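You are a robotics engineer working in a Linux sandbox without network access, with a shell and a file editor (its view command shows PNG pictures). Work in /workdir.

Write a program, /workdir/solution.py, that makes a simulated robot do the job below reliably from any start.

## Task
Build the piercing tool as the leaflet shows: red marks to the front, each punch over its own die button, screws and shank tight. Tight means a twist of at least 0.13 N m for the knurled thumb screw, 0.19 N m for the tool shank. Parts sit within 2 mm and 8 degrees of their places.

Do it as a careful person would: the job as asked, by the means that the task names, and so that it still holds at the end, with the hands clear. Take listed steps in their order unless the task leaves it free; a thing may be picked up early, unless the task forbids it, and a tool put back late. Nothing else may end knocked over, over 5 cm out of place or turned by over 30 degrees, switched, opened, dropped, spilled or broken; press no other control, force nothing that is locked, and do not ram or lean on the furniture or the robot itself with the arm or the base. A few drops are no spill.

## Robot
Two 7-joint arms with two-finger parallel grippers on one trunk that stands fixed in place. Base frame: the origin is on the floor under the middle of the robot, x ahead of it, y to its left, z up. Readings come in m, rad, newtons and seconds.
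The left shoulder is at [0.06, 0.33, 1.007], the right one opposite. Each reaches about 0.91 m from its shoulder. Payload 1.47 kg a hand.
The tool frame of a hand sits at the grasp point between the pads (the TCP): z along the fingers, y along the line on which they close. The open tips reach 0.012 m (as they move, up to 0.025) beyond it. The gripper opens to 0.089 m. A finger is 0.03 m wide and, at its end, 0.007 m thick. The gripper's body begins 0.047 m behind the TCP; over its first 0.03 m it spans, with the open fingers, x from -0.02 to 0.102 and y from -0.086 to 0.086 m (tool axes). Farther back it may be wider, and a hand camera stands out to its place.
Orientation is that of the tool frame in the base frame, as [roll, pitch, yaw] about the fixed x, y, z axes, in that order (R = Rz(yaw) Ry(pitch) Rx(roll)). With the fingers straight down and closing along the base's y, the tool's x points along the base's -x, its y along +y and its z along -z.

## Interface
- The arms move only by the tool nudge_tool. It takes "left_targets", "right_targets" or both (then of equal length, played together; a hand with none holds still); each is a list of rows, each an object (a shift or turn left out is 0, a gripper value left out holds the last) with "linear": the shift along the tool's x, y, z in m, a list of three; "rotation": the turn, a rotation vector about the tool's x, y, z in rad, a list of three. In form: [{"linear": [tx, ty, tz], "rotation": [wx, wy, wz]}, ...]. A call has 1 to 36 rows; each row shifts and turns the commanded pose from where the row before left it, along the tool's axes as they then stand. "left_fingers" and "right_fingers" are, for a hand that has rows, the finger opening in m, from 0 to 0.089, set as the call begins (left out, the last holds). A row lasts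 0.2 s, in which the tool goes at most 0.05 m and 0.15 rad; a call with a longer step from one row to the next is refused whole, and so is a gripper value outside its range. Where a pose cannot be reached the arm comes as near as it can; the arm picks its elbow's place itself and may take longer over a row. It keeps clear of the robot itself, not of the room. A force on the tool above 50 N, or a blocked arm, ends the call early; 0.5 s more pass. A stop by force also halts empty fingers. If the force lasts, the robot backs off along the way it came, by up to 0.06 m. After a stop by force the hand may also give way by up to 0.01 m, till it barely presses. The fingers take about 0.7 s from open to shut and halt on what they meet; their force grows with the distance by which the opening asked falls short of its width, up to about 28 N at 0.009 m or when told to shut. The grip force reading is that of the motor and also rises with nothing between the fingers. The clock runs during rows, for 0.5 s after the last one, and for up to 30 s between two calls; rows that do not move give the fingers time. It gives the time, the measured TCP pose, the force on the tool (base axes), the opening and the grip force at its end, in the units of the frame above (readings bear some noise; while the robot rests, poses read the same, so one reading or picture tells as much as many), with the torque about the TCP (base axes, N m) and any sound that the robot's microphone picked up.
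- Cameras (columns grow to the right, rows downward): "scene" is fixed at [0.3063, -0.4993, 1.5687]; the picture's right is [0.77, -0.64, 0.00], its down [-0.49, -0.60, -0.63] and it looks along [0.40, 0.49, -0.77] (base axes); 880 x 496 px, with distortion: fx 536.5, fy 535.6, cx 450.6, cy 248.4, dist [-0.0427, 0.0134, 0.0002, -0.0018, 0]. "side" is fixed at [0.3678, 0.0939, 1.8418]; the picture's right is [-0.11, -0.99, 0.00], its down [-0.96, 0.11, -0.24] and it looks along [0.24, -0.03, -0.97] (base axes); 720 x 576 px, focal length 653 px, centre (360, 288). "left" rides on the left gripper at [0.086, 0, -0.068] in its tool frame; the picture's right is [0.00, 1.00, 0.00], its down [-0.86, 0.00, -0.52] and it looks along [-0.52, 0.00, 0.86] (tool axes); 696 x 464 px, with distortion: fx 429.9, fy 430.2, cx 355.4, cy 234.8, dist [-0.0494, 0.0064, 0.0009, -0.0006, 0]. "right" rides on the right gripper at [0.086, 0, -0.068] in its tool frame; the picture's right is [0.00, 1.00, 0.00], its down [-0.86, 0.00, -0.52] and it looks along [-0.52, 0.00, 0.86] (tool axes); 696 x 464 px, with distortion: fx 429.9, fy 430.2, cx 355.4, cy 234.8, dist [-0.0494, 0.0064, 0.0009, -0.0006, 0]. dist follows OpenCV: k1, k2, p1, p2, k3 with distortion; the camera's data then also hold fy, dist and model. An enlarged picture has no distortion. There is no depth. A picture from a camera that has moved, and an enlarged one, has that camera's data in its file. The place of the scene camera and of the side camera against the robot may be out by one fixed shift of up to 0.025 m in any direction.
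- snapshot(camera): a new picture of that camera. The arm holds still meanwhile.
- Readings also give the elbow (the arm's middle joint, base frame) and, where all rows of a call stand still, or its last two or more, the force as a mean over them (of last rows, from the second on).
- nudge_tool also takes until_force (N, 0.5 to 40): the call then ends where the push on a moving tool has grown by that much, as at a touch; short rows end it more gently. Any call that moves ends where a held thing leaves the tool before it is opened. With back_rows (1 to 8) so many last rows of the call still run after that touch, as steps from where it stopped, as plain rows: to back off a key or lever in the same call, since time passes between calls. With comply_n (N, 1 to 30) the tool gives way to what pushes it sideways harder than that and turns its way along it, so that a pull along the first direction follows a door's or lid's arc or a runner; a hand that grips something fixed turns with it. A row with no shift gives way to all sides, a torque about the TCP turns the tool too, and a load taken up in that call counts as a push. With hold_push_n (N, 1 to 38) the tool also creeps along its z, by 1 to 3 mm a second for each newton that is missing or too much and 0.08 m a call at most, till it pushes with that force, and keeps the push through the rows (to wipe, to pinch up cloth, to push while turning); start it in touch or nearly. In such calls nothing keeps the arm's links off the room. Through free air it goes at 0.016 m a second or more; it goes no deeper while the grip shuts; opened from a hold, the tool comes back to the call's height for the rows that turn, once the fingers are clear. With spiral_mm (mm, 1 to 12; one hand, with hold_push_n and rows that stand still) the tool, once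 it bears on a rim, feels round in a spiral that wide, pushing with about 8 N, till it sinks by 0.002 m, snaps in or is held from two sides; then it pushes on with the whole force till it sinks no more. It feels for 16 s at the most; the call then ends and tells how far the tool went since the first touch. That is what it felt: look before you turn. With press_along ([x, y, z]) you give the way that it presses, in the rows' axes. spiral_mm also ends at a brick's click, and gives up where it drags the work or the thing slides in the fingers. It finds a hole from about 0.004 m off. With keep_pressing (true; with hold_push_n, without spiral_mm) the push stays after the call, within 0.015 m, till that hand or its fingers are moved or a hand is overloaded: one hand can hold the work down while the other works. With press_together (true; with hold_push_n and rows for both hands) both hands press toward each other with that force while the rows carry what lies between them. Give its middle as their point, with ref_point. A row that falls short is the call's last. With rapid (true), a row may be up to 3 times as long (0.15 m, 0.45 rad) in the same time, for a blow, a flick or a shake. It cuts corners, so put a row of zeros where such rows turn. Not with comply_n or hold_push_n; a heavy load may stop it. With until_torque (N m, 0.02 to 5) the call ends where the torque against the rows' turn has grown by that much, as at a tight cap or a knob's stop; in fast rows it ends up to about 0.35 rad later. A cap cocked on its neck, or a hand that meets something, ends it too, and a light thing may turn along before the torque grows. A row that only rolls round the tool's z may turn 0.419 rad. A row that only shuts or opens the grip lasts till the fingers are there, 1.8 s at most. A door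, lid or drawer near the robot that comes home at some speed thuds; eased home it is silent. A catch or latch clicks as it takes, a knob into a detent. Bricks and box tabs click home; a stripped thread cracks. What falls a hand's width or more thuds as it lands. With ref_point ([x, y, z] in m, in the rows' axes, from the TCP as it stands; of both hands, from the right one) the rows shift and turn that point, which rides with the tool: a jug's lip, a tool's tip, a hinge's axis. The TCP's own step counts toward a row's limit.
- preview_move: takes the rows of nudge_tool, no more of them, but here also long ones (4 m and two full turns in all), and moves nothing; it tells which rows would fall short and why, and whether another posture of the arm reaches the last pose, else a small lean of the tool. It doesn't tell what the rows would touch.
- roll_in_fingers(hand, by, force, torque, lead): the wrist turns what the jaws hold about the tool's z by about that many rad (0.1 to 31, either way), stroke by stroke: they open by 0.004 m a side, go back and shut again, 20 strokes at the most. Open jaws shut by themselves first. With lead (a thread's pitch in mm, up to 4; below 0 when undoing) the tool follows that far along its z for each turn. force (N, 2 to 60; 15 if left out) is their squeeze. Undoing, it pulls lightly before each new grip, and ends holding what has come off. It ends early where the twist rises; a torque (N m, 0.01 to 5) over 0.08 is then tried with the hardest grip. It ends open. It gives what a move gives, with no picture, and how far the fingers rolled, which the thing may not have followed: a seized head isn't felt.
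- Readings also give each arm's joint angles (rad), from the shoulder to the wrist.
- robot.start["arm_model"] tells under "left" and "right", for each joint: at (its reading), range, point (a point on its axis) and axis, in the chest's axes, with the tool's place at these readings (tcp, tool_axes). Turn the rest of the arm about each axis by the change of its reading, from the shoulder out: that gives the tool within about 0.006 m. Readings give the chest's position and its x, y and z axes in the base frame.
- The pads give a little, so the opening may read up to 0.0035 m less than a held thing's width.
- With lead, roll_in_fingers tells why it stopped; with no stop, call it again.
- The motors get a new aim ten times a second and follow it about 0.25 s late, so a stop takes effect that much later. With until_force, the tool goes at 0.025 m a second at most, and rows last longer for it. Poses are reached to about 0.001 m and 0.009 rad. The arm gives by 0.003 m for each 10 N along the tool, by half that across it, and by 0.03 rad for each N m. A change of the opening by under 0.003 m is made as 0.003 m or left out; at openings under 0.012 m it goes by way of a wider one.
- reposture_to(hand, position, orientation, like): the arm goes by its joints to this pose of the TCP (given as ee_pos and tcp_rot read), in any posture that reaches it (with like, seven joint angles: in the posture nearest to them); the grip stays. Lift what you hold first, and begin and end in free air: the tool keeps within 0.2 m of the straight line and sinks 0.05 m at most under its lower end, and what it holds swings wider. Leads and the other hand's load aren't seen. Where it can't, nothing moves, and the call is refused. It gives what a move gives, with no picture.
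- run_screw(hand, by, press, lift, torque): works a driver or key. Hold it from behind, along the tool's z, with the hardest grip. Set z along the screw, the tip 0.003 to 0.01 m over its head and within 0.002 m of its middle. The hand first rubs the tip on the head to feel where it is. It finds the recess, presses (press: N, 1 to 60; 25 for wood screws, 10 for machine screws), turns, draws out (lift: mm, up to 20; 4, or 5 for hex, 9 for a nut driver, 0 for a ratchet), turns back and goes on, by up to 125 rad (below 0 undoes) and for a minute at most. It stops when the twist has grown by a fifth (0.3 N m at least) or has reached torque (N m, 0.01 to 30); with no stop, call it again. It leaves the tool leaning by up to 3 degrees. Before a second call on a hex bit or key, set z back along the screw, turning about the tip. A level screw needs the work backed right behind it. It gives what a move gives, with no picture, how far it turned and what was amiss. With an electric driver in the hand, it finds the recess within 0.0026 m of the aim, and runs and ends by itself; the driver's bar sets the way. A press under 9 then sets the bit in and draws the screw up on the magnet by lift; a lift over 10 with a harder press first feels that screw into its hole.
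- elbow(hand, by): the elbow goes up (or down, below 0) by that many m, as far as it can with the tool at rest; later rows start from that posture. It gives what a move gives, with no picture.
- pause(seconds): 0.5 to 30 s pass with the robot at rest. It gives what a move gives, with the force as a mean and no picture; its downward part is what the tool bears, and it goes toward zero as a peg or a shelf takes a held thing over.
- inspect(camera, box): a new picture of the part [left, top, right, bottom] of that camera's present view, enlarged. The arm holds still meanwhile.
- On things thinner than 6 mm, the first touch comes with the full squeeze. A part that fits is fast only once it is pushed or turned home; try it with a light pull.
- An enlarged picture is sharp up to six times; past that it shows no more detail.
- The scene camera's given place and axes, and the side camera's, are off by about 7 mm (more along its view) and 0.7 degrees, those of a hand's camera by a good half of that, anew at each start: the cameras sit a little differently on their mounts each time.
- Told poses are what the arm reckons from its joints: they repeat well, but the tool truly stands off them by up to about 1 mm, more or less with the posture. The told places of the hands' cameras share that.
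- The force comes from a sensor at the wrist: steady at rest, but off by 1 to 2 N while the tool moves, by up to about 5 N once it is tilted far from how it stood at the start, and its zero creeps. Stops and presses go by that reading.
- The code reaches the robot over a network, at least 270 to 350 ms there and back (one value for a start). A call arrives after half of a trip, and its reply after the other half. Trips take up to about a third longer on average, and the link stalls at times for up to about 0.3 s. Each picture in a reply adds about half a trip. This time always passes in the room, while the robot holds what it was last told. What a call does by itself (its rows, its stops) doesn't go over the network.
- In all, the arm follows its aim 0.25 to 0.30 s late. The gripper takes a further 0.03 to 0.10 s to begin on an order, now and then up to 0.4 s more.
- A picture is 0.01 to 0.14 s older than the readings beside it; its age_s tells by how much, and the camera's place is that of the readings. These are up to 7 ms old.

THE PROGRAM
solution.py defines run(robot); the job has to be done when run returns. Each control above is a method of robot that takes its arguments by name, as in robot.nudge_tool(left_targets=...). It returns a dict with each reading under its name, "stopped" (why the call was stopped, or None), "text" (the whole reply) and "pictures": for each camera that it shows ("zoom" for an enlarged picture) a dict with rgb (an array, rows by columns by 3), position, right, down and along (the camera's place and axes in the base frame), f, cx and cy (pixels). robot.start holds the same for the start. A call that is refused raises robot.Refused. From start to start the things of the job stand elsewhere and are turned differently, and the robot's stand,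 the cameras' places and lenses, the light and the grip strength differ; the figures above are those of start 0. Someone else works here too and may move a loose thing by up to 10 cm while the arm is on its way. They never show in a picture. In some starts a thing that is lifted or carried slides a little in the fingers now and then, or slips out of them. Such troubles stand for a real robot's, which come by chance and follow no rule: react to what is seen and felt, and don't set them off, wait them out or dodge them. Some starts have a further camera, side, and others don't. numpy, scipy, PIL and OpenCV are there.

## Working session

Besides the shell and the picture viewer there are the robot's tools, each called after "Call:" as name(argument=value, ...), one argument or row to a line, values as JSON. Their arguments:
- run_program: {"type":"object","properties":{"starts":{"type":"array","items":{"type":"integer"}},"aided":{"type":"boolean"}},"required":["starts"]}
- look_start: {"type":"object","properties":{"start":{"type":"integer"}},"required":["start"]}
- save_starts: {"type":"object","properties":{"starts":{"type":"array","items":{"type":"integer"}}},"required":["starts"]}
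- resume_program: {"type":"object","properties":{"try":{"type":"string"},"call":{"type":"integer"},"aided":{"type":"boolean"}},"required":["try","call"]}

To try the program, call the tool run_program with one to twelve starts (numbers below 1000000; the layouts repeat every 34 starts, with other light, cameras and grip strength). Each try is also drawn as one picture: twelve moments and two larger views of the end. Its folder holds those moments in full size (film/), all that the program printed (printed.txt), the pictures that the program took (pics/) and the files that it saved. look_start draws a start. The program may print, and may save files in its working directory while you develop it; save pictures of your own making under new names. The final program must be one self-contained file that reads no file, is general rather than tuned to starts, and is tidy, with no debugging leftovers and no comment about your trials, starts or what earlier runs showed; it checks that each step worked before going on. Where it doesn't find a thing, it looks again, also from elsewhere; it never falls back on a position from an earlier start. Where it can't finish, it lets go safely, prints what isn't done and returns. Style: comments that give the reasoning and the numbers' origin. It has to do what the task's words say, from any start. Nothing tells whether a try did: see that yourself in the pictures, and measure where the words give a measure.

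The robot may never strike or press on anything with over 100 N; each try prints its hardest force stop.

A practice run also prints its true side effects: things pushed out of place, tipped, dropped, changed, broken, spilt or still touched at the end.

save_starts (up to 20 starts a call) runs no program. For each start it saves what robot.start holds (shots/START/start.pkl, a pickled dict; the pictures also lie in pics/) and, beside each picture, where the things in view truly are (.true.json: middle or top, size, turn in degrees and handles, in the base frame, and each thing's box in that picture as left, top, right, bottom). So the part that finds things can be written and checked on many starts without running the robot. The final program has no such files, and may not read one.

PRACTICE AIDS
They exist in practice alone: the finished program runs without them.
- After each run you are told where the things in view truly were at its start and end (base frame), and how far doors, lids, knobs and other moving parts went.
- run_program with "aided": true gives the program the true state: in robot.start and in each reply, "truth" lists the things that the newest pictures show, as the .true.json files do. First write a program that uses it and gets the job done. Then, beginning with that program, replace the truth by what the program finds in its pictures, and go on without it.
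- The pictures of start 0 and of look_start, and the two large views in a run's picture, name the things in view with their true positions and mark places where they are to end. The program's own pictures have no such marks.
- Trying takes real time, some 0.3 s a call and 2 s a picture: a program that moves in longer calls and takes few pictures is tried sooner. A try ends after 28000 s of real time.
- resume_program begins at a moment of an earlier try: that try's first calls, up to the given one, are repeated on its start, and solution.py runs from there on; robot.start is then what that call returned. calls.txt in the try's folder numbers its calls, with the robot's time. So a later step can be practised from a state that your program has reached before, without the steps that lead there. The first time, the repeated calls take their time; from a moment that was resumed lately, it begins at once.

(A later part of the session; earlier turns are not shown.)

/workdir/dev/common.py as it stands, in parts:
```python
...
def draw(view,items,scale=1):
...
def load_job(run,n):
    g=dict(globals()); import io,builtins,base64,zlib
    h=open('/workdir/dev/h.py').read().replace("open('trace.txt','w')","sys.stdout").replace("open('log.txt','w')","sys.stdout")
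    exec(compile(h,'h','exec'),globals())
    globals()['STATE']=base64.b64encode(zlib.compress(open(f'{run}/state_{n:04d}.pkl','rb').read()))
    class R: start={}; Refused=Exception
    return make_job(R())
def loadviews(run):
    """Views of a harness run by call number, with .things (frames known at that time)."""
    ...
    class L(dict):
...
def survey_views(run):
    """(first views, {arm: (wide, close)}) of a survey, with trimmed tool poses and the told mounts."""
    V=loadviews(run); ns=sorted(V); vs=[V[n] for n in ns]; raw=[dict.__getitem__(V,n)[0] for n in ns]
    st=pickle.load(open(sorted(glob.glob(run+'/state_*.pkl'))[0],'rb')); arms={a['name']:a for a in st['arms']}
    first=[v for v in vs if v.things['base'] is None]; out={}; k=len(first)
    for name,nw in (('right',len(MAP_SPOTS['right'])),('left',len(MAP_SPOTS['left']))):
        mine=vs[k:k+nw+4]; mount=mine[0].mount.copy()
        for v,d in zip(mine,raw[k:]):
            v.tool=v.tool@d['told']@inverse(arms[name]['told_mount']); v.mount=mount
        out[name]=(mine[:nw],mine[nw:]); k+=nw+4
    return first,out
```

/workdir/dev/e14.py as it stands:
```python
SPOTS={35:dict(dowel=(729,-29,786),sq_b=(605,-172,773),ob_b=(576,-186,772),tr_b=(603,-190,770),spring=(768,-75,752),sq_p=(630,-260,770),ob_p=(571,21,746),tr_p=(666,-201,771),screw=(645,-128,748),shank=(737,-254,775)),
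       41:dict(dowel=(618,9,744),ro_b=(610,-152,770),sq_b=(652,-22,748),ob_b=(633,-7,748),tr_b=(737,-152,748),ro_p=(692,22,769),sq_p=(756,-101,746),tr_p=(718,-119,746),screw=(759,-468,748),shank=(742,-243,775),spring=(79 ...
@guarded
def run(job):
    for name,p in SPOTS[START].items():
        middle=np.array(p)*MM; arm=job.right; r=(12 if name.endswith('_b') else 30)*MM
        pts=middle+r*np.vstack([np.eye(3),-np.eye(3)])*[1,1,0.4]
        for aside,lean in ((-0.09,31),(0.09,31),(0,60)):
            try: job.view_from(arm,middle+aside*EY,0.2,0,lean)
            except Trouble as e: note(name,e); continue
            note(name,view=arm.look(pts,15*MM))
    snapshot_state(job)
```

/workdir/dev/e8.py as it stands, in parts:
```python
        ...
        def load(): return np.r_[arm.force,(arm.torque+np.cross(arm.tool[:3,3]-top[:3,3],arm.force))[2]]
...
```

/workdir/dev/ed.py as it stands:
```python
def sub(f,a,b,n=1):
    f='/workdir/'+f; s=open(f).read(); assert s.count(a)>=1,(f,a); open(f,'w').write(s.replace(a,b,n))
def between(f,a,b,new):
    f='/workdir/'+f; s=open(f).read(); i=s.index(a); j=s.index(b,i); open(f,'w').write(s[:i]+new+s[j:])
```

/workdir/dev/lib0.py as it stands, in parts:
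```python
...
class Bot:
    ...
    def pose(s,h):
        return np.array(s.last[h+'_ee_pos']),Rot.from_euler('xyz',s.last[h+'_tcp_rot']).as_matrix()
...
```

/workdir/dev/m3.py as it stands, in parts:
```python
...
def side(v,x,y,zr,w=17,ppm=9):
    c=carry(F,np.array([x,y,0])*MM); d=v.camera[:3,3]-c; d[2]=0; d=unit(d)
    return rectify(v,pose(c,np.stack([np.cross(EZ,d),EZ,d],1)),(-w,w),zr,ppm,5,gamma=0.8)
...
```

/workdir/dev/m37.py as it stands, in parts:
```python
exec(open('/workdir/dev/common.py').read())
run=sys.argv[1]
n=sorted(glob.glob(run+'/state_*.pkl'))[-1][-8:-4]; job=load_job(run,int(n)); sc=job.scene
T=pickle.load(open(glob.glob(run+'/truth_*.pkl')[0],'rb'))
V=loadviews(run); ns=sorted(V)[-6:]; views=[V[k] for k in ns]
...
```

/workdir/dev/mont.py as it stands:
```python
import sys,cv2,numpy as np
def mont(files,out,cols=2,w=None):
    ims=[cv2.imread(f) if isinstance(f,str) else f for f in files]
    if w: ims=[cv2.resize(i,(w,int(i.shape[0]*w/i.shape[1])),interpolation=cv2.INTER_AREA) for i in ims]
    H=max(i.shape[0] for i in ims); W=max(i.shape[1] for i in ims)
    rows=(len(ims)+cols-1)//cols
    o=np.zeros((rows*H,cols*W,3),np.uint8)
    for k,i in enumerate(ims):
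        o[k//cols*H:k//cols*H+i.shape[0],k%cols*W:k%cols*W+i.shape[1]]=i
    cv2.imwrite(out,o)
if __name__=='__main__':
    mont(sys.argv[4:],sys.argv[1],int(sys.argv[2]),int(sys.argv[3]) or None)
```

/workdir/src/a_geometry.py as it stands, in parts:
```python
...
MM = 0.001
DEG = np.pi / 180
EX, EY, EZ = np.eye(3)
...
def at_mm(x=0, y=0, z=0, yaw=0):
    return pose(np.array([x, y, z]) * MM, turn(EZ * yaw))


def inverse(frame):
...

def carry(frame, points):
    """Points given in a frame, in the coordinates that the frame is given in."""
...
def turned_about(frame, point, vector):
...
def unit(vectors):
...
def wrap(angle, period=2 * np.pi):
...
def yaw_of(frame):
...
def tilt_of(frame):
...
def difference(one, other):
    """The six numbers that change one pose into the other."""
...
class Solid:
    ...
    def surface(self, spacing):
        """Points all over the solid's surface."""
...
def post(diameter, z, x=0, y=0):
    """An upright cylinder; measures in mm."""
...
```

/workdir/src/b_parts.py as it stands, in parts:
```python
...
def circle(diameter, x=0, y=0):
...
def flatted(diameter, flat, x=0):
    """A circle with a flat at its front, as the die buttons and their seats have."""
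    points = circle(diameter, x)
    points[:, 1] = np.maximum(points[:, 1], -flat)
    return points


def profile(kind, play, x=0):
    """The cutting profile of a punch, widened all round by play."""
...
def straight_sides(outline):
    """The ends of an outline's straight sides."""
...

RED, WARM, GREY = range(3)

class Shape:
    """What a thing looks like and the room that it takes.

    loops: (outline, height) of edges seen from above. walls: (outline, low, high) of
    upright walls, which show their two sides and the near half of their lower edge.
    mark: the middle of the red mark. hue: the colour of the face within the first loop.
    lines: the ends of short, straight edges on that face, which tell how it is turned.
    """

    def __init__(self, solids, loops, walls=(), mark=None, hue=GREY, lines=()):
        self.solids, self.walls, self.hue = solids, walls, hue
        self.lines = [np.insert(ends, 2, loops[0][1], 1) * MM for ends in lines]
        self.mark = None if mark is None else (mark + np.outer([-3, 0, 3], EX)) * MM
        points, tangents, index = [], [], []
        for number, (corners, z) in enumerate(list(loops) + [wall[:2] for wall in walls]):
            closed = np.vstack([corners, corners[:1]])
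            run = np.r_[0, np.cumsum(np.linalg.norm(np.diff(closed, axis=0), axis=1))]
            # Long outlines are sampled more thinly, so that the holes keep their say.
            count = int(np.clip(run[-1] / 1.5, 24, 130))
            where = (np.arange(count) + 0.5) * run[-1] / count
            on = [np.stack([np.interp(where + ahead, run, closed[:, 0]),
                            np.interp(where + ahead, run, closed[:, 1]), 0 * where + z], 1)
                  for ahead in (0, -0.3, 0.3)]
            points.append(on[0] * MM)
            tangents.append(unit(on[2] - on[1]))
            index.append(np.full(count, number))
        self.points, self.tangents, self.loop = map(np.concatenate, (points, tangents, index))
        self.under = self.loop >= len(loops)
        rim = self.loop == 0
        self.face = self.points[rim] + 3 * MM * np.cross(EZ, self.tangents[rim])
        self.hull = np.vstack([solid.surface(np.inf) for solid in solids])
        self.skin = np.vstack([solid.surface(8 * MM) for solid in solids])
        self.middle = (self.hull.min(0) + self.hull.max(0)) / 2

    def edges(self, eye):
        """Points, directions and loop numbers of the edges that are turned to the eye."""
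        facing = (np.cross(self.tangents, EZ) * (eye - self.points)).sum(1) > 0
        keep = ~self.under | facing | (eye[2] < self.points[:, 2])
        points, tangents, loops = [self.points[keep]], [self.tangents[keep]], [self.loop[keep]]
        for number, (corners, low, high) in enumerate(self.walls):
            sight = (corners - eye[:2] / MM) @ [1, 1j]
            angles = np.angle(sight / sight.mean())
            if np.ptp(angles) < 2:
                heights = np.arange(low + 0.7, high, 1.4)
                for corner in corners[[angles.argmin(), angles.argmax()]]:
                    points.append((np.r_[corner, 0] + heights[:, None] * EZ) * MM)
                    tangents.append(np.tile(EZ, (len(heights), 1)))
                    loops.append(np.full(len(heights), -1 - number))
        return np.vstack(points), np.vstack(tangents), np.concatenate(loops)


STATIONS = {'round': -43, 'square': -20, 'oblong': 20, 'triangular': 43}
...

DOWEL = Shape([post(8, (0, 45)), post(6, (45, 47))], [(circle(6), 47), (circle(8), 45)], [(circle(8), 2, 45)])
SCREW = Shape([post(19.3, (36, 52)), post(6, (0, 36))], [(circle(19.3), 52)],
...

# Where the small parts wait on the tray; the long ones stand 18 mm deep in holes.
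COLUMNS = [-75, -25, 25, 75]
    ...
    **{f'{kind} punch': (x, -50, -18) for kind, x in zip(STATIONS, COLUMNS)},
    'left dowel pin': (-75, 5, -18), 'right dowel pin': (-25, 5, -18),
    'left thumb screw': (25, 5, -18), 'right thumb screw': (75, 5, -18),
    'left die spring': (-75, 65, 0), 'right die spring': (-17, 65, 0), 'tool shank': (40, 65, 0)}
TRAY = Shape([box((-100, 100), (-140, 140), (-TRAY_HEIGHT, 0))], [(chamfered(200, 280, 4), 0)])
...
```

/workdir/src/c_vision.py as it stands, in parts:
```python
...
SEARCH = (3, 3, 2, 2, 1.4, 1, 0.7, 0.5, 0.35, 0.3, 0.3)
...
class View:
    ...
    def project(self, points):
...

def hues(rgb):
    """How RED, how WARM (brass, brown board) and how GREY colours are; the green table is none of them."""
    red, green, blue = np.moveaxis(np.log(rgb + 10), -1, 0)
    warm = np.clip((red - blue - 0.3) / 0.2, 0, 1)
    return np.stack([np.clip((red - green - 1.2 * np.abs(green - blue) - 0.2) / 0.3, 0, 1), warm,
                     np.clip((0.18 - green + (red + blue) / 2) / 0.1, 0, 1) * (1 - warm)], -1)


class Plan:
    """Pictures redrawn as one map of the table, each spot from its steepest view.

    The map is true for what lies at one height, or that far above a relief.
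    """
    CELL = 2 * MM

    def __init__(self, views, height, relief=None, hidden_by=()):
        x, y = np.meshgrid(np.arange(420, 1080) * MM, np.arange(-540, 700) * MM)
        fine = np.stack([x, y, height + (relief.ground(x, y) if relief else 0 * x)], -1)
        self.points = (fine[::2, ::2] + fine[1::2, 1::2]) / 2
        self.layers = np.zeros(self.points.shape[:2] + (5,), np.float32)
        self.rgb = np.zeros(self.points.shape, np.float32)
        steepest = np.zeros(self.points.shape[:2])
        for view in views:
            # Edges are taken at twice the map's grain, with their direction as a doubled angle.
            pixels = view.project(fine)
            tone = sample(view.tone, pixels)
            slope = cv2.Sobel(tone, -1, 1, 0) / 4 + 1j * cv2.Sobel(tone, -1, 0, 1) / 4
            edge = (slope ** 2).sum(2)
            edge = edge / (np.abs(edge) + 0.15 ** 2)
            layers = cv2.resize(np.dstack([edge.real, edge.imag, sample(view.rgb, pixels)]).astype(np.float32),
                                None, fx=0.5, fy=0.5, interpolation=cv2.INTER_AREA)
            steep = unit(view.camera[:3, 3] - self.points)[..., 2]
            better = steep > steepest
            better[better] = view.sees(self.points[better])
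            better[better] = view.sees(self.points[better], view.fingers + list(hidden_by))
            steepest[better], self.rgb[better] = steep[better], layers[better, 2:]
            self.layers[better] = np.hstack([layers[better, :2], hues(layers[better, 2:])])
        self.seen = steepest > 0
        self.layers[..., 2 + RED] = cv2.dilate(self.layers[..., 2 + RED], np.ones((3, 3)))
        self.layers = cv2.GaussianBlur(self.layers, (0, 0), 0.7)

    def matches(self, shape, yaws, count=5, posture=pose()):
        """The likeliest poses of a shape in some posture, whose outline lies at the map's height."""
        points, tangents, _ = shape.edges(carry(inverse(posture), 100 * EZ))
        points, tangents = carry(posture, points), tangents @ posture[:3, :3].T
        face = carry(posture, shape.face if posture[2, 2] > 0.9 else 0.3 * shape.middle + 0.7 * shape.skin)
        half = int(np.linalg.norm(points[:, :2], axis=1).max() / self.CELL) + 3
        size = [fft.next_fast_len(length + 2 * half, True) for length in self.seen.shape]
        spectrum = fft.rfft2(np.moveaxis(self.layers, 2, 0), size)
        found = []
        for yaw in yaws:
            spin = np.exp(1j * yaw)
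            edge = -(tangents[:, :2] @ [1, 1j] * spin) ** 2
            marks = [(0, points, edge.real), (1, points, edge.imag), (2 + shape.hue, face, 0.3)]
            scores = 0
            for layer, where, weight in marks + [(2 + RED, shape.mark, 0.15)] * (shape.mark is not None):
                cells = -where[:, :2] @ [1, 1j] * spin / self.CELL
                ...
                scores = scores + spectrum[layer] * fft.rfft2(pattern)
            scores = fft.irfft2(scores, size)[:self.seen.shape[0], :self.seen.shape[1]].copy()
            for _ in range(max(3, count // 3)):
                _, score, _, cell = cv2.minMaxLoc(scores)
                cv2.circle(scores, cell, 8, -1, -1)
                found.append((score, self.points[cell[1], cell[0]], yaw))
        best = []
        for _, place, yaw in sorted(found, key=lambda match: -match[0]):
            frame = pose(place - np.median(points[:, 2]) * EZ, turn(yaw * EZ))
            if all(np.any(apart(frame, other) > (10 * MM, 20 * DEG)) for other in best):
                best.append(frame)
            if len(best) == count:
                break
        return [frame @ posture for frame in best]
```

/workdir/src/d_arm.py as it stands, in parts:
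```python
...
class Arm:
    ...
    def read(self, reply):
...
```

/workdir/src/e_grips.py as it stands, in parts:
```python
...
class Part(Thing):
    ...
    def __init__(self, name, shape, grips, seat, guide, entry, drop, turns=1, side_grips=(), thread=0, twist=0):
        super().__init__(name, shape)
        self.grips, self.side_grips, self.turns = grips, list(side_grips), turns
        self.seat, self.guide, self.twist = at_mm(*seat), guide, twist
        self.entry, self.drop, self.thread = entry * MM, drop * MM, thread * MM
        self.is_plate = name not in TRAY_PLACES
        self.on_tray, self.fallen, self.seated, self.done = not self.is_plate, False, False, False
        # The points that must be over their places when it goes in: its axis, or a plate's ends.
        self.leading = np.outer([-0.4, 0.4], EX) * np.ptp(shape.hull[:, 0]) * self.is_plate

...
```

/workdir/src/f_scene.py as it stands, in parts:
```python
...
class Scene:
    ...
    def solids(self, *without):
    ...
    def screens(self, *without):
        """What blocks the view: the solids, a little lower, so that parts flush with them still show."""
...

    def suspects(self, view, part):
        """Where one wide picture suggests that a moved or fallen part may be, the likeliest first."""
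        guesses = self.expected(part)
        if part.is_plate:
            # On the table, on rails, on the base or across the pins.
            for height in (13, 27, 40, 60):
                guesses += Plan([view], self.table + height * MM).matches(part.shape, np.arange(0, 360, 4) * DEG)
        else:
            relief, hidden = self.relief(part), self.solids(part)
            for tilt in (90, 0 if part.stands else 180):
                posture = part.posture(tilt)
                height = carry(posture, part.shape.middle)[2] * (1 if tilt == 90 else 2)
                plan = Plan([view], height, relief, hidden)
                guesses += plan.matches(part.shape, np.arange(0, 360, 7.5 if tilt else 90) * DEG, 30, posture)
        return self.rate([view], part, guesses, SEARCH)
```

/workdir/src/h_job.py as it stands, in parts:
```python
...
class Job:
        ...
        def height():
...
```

View /workdir/v/a.png

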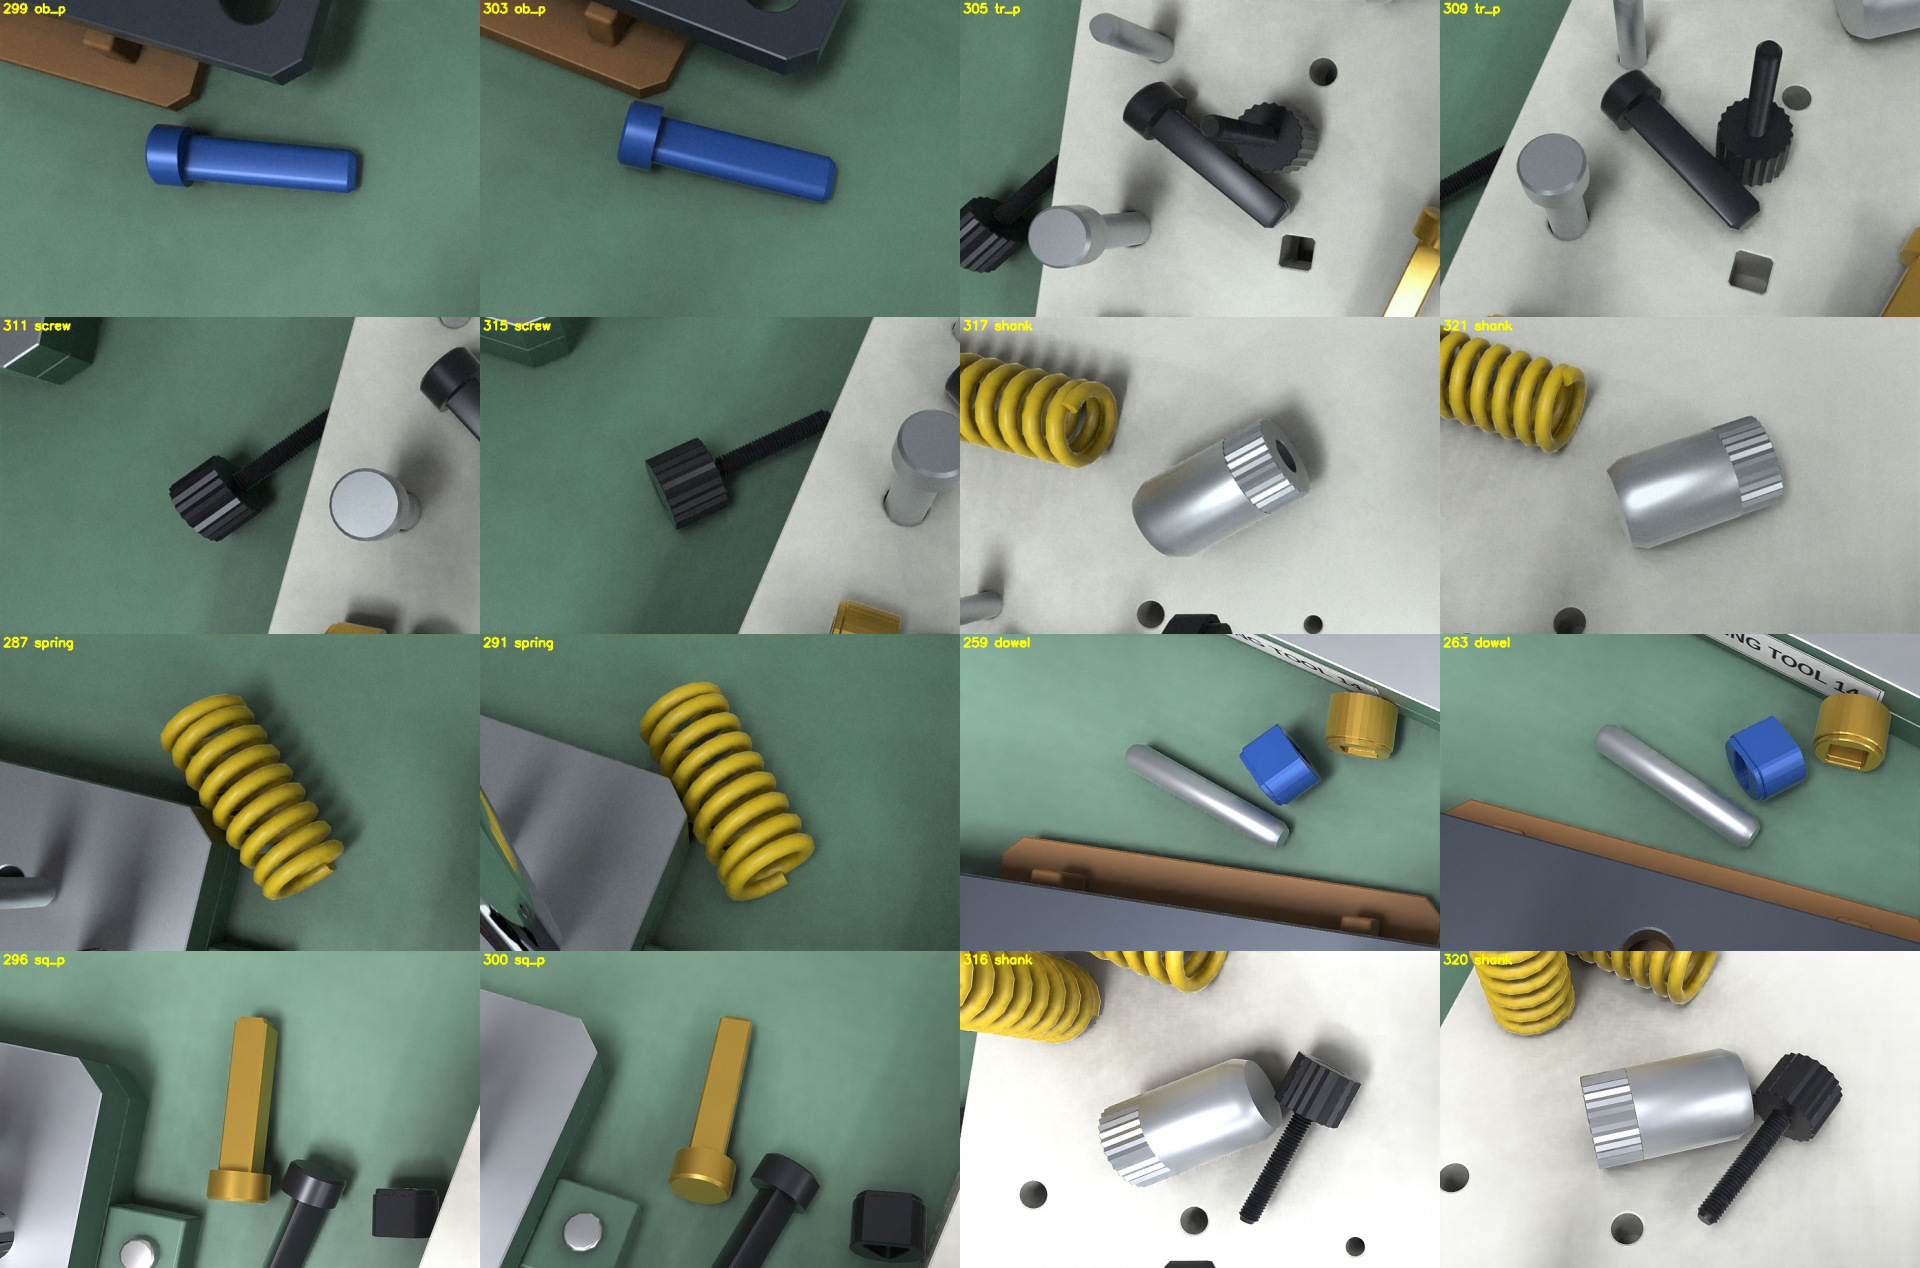

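```bash
cd /workdir; python3 - <<'E'
exec(open('dev/ed.py').read())
f='src/b_parts.py'
sub(f,'RED, WARM, GREY = range(3)','RED, WARM, GREY, BLUE, BLACK = range(5)')
sub(f,'''    loops: (outline, height) of edges seen from above. walls: (outline, low, high) of
    upright walls, which show their two sides and the near half of their lower edge.
    mark: the middle of the red mark. hue: the colour of the face within the first loop.
    lines: the ends of short, straight edges on that face, which tell how it is turned.
''','''    loops: (outline, height) of level edges, the top one first. walls: (outline, low, high)
    of upright walls, which show their two sides and the near half of their lower edge.
    mark: the middle of the red mark. hue: the colour of its top, and of its walls.
    lines: the ends of short, straight edges on the top, which tell how it is turned.
''')
between(f,'        rim = self.loop == 0','    def edges(','''        self.hull = np.vstack([solid.surface(np.inf) for solid in solids])
        self.skin = np.vstack([solid.surface(8 * MM) for solid in solids])
        self.middle = (self.hull.min(0) + self.hull.max(0)) / 2
        # Points that show its colour: a small part may be seen from any side.
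        rim = self.loop == 0
        self.face = (0.3 * self.middle + 0.7 * self.skin if walls else
                     self.points[rim] + 3 * MM * np.cross(EZ, self.tangents[rim]))

''')
between(f,'DOWEL = Shape(','# Where the small parts wait','''DOWEL = Shape([post(8, (2, 45)), post(6, (0, 47))], [(circle(6), 47), (circle(8), 45), (circle(6), 0)],
              [(circle(8), 2, 45)])
SCREW = Shape([post(19.3, (36, 52)), post(6, (0, 36))], [(circle(19.3), 52)],
              [(circle(19.3), 36, 52), (circle(6), 1.5, 36)], hue=BLACK)
SPRING = Shape([post(25.6, (0, 56))], [(circle(25.6), 53.5), (circle(16), 53.5)], [(circle(25.6), 2.5, 53.5)],
               hue=WARM)
# Its lower end is knurled and has the threaded hole.
SHANK = Shape([post(25, (0, 38.5)), post(21, (38.5, 42))], [(circle(21), 42), (circle(10), 0)],
              [(circle(25), 0, 11), (circle(25), 11, 38.5)])
COLOURS = dict(zip(STATIONS, (GREY, WARM, BLUE, BLACK)))
# A button's lower end is stepped.
BUTTONS = {kind: Shape([post(17.4, (1.5, 13), y=0.3), post(14, (0, 13))],
                       [(flatted(17.8, 6.9), 13), (profile(kind, 0.5), 13),
                        (flatted(16.2, 6.1), 0), (profile(kind, 0.7), 0)], [(flatted(18, 7), 1.5, 13)],
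                       hue=hue, lines=[[(-4.8, -6.3), (4.8, -6.3)]] + straight_sides(profile(kind, 0.6)))
           for kind, hue in COLOURS.items()}
PUNCHES = {kind: Shape([post(15.9, (44, 51.2)), post(6, (0, 44)), post(14.4, (51.2, 52))],
                       [(circle(14.4), 52), (circle(15.9), 51.2)],
                       [(circle(15.9), 44, 51.2), (profile(kind, 0), 1.5, 44)], hue=hue)
           for kind, hue in COLOURS.items()}

''')
f='src/c_vision.py'
between(f,'def hues(rgb):','class Plan:','''def hues(rgb):
    """How RED, WARM (brass, brown board), GREY, BLUE and BLACK colours are; the green table is none of these."""
    red, green, blue = np.moveaxis(np.log(rgb + 10), -1, 0)
    warm = np.clip((red - blue - 0.3) / 0.2, 0, 1)
    grey = np.clip((0.18 - green + (red + blue) / 2) / 0.1, 0, 1) * (1 - warm)
    return np.clip(np.stack([(red - green - 1.2 * np.abs(green - blue) - 0.2) / 0.3, warm, grey,
                             (blue - red - 0.35) / 0.2, grey * np.clip((100 - rgb.max(-1)) / 30, 0, 1)], -1), 0, 1)


''')
sub(f,"self.points.shape[:2] + (5,)","self.points.shape[:2] + (7,)")
between(f,'    def matches(','        half = int(','''    def matches(self, shape, yaws, count=5, posture=pose(), level=None):
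        """The likeliest poses of a shape in some posture, with its top, or that level of it, at the map's height."""
        points, tangents, _ = shape.edges(carry(inverse(posture), 100 * EZ))
        points, tangents, face = carry(posture, points), tangents @ posture[:3, :3].T, carry(posture, shape.face)
        level = points[0, 2] if level is None else level
''')
sub(f,"place - np.median(points[:, 2]) * EZ","place - level * EZ")
sub(f,"spectrum = fft.rfft2(np.moveaxis(self.layers, 2, 0), size)","spectrum = fft.rfft2(np.moveaxis(self.layers, 2, 0), size)")
f='src/f_scene.py'
between(f,'''            for tilt in (90, 0 if part.stands else 180):''','''        return self.rate([view], part, guesses, SEARCH)''','''            for tilt in (part.lies, 0 if part.stands else 180):
                # Its plainest outline is that of its body or head: the sides if it lies, else the top.
                posture, lying = part.posture(tilt), tilt == part.lies
                heights = carry(posture, part.shape.solids[0].surface(np.inf))[:, 2]
                level = heights.mean() if lying else heights.max()
                guesses += Plan([view], level, relief, hidden).matches(
                    part.shape, np.arange(0, 360, 7.5 if lying else 90) * DEG, 30, posture, level)
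''')
sub(f,'''    def suspects(''','''    def identify(self, views, part, frame):
        """The score and the pose of a suspect in close views, whichever way up and round it is."""
        middle, guesses = carry(frame, part.shape.middle), [frame]
        if not part.is_plate:
            guesses = [turned_about(frame, middle, flip * np.cross(unit(frame[:3, 2] * [1, 1, 0] + 1e-3 * EX), EZ))
                       @ at_mm(yaw=roll * DEG) for flip in (0, np.pi) for roll in np.arange(0, 360 / part.turns, 15)]
        return self.rate(views, part, guesses, SEARCH[2:] + (0.2,))[0]

    def suspects(''')
f='src/e_grips.py'
sub(f,'''        # The points that must be over''','''        # The tilt at which it lies when fallen: a punch rests on its head's rim and its tip.
        self.lies = 85 if shape in PUNCHES.values() else 90
        # The points that must be over''')
E
grep -n "posture(90" src/*.py
cat > dev/m38.py <<'E'
exec(open('/workdir/dev/common.py').read())
start=int(sys.argv[1]); run0='runs/038_start%d'%start; run=glob.glob('runs/0[34][90]_start%d'%start)[0]
exec(open('/workdir/dev/e14.py').read().split('@guarded')[0])
n=sorted(glob.glob(run0+'/state_*.pkl'))[-1][-8:-4]; job=load_job(run0,int(n)); sc=job.scene
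T=pickle.load(open(glob.glob(run0+'/truth_*.pkl')[0],'rb'))
V=loadviews(run0); wide=[V[k] for k in sorted(V)[-6:]]; Z=loadviews(run); zs=sorted(Z)
NAME=dict(dowel='left dowel pin',spring='left die spring',screw='left thumb screw',shank='tool shank')
for k,kk in zip(('ro','sq','ob','tr'),STATIONS): NAME[k+'_b']=kk+' die button'; NAME[k+'_p']=kk+' punch'
others=np.array(list(SPOTS[start].values()))*MM; ims=[]
for i,(key,p) in enumerate(SPOTS[start].items()):
    if len(sys.argv)>2 and not any(a in key for a in sys.argv[2:]): continue
    part=sc.things[NAME[key]]; p=np.array(p)*MM; zooms=[Z[k] for k in zs[3*i:3*i+3]]; t=time.time()
    w=min((wide[0],wide[2]),key=lambda v:np.linalg.norm(v.project(p)-[348,200]))
    sus=sc.suspects(w,part); cl=[]
    for s,f in sus:
        m=carry(f,part.shape.middle)
        if all(np.linalg.norm(m-o[1])>0.015 for o in cl): cl.append((s,m))
    near=[f for s,f in sus if np.linalg.norm(carry(f,part.shape.middle)-p)<0.015]
    false=[(round(s,2),np.round(m*1e3).astype(int).tolist()) for s,m in cl if np.linalg.norm(others-m,axis=1).min()>0.035][:3]
    if not near: print(key,'NOT SUSPECTED',false); continue
    s0=max(s for s,f in sus if np.linalg.norm(carry(f,part.shape.middle)-p)<0.015)
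    s1,f=sc.rate(zooms[:1],part,near,SEARCH[2:])[0]
    _rate=sc.rate; L=[]
    def rate(*a): L[:]=_rate(*a); return L
    sc.rate=rate; s2,f=sc.identify(zooms,part,f); del sc.rate
    alt=max([s for s,g in L if g[:3,2]@f[:3,2]<0],default=0); alt2=max([s for s,g in L if g[:3,2]@f[:3,2]>0 and abs(wrap(difference(f,g)[5],2*np.pi/part.turns))>12*DEG],default=0)
    tr=T.get(part.name.replace('left ',''))
    print('%-7s %.2f %.2f %.2f flip %.2f roll %.2f'%(key,s0,s1,s2,alt,alt2),np.round((carry(f,part.shape.middle)-p)*1e3,1),'tilt %.0f yaw %.0f'%(tilt_of(f)/DEG,yaw_of(f)/DEG),tr and (tr['tilt'],tr['yaw']),'false',false,'%.0fs'%(time.time()-t))
    cv2.imwrite('v/z%d_%d.png'%(start,i),draw(zooms[2],[(part.shape,f,sc.screens(part))])); ims.append('v/z%d_%d.png'%(start,i))
os.system('python3 dev/mont.py v/z%d.png 4 480 '%start+' '.join(ims))
E
export OMP_NUM_THREADS=1; python3 dev/m38.py 35 > v/a.txt & python3 dev/m38.py 41; wait; cat v/a.txt;  python3 dev/mont.py v/a.png 4 480 v/z35_*.png v/z41_*.png
```

```text
src/g_plans.py:138:            yield from self.free_spots(part.posture(90, roll), range(0, 360, 30), 4 * MM)
dowel   0.57 0.48 0.44 flip 0.42 roll 0.00 [ 2.7  0.4 -0.8] tilt 89 yaw 92 (0, -128.0) false [(np.float64(0.58), [730, -18, 785]), (np.float64(0.55), [909, -114, 788]), (np.float64(0.43), [711, -72, 779])] 4s
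ro_b    0.57 0.70 0.79 flip 0.72 roll 0.75 [-0.4 -0.1 -0.9] tilt 0 yaw -62 (0, -60.0) false [(np.float64(0.64), [648, -277, 769]), (np.float64(0.63), [749, -278, 771]), (np.float64(0.54), [477, -148, 748])] 11s
sq_b    0.66 0.25 0.23 flip 0.20 roll 0.22 [ 2.6  0.1 -2.1] tilt 1 yaw 22 (90, 107.0) false [(np.float64(0.63), [655, 212, 745]), (np.float64(0.45), [776, -184, 770]), (np.float64(0.35), [728, 195, 751])] 9s
ob_b    0.72 0.74 0.84 flip 0.72 roll 0.83 [ 0.7  0.5 -0.5] tilt 90 yaw -120 (90, -120.0) false [(np.float64(0.35), [660, 172, 745]), (np.float64(0.29), [666, 142, 758]), (np.float64(0.28), [663, 164, 758])] 11s
tr_b    0.76 0.87 0.84 flip 0.75 roll 0.83 [-0.   0.9 -0.3] tilt 91 yaw 99 (90, 100.0) false [(np.float64(0.63), [749, -278, 771]), (np.float64(0.53), [478, -148, 748]), (np.float64(0.48), [476, -173, 748])] 8s
ro_p    0.68 0.52 0.38 flip 0.33 roll 0.00 [ 3.3 -1.  -0.7] tilt 96 yaw -137 (86, -53.0) false [(np.float64(0.64), [663, -175, 786]), (np.float64(0.6), [666, 144, 778]), (np.float64(0.48), [662, 166, 778])] 4s
sq_p    0.72 0.85 0.80 flip 0.36 roll 0.77 [ 0.4  0.1 -1.2] tilt 85 yaw -177 (85, 97.0) false [(np.float64(0.49), [777, -186, 789]), (np.float64(0.49), [730, 195, 776]), (np.float64(0.46), [732, 213, 756])] 5s
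tr_p    0.65 0.57 0.75 flip 0.26 roll 0.74 [ 0.6  0.3 -1.7] tilt 83 yaw 76 (85, 76.0) false [(np.float64(0.55), [654, 228, 777]), (np.float64(0.54), [666, 144, 778]), (np.float64(0.48), [657, 205, 777])] 11s
screw   0.76 0.72 0.72 flip 0.32 roll 0.00 [-1.6  0.6 -0.6] tilt 90 yaw -107 None false [(np.float64(0.6), [472, -148, 749]), (np.float64(0.5), [476, -181, 748]), (np.float64(0.47), [471, -165, 748])] 5s
shank   0.38 0.40 0.38 flip 0.37 roll 0.00 [-12.4   1.6   1.2] tilt 88 yaw -116 None false [(np.float64(0.5), [681, -63, 774]), (np.float64(0.49), [480, -213, 752]), (np.float64(0.44), [743, -51, 774])] 5s
spring  0.68 0.64 0.54 flip 0.52 roll 0.00 [ 0.4 -7.9 -0.5] tilt 89 yaw 91 (0, -112.0) false [(np.float64(0.38), [767, -184, 776]), (np.float64(0.29), [756, -202, 791]), (np.float64(0.11), [729, -430, 767])] 5s
dowel   0.51 0.26 0.40 flip 0.40 roll 0.00 [ 1.9  7.4 -2.4] tilt 180 yaw 89 (0, -53.0) false [(np.float64(0.52), [712, -74, 778]), (np.float64(0.5), [686, 155, 762]), (np.float64(0.46), [611, 90, 784])] 4s
sq_b    0.70 0.57 0.63 flip 0.61 roll 0.61 [ 1.5 -2.1 -3.4] tilt 3 yaw 84 (90, 1.0) false [(np.float64(0.74), [767, -178, 771]), (np.float64(0.74), [761, -198, 771]), (np.float64(0.71), [752, -213, 771])] 10s
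ob_b    0.81 0.78 0.83 flip 0.72 roll 0.83 [ 0.9 -0.9 -2.8] tilt 89 yaw 137 (90, -43.0) false [(np.float64(0.36), [767, -179, 771]), (np.float64(0.35), [752, -213, 771]), (np.float64(0.28), [645, -170, 769])] 10s
tr_b    0.80 0.89 0.81 flip 0.79 roll 0.72 [ 0.9 -0.5 -1.6] tilt 178 yaw 2 (180, 0.0) false [(np.float64(0.5), [481, -149, 745]), (np.float64(0.47), [464, -150, 747]), (np.float64(0.4), [470, -183, 747])] 10s
spring  0.33 0.44 0.33 flip 0.32 roll 0.00 [ 0.9 -0.2 -1.9] tilt 87 yaw 46 (90, -42.0) false [(np.float64(0.71), [759, -189, 775]), (np.float64(0.57), [763, -173, 776]), (np.float64(0.51), [754, -211, 776])] 5s
sq_p    0.72 0.86 0.77 flip 0.27 roll 0.74 [ 0.8 -1.1 -2. ] tilt 85 yaw -27 (85, 158.0) false [(np.float64(0.6), [756, -186, 769]), (np.float64(0.6), [751, -211, 789]), (np.float64(0.51), [766, -203, 769])] 5s
ob_p    0.65 0.52 0.57 flip 0.41 roll 0.56 [ 2.5 -1.9 -0.5] tilt 85 yaw -164 (83, -67.0) false [(np.float64(0.21), [610, 30, 787]), (np.float64(0.2), [698, 182, 781]), (np.float64(0.19), [758, 166, 781])] 7s
tr_p    0.65 0.72 0.83 flip 0.50 roll 0.82 [ 1.1 -0.7 -1.8] tilt 88 yaw 147 (88, 148.0) false [(np.float64(0.52), [474, -164, 745]), (np.float64(0.51), [566, -508, 745]), (np.float64(0.48), [482, -148, 765])] 12s
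screw   0.35 0.34 0.36 flip 0.03 roll 0.00 [ 6.4 -5.5  0.2] tilt 90 yaw -31 None false [(np.float64(0.56), [479, -169, 748]), (np.float64(0.56), [474, -151, 748]), (np.float64(0.55), [560, -512, 748])] 4s
shank NOT SUSPECTED [(np.float64(0.47), [480, -163, 751]), (np.float64(0.41), [726, -173, 775]), (np.float64(0.32), [561, -315, 775])]
```

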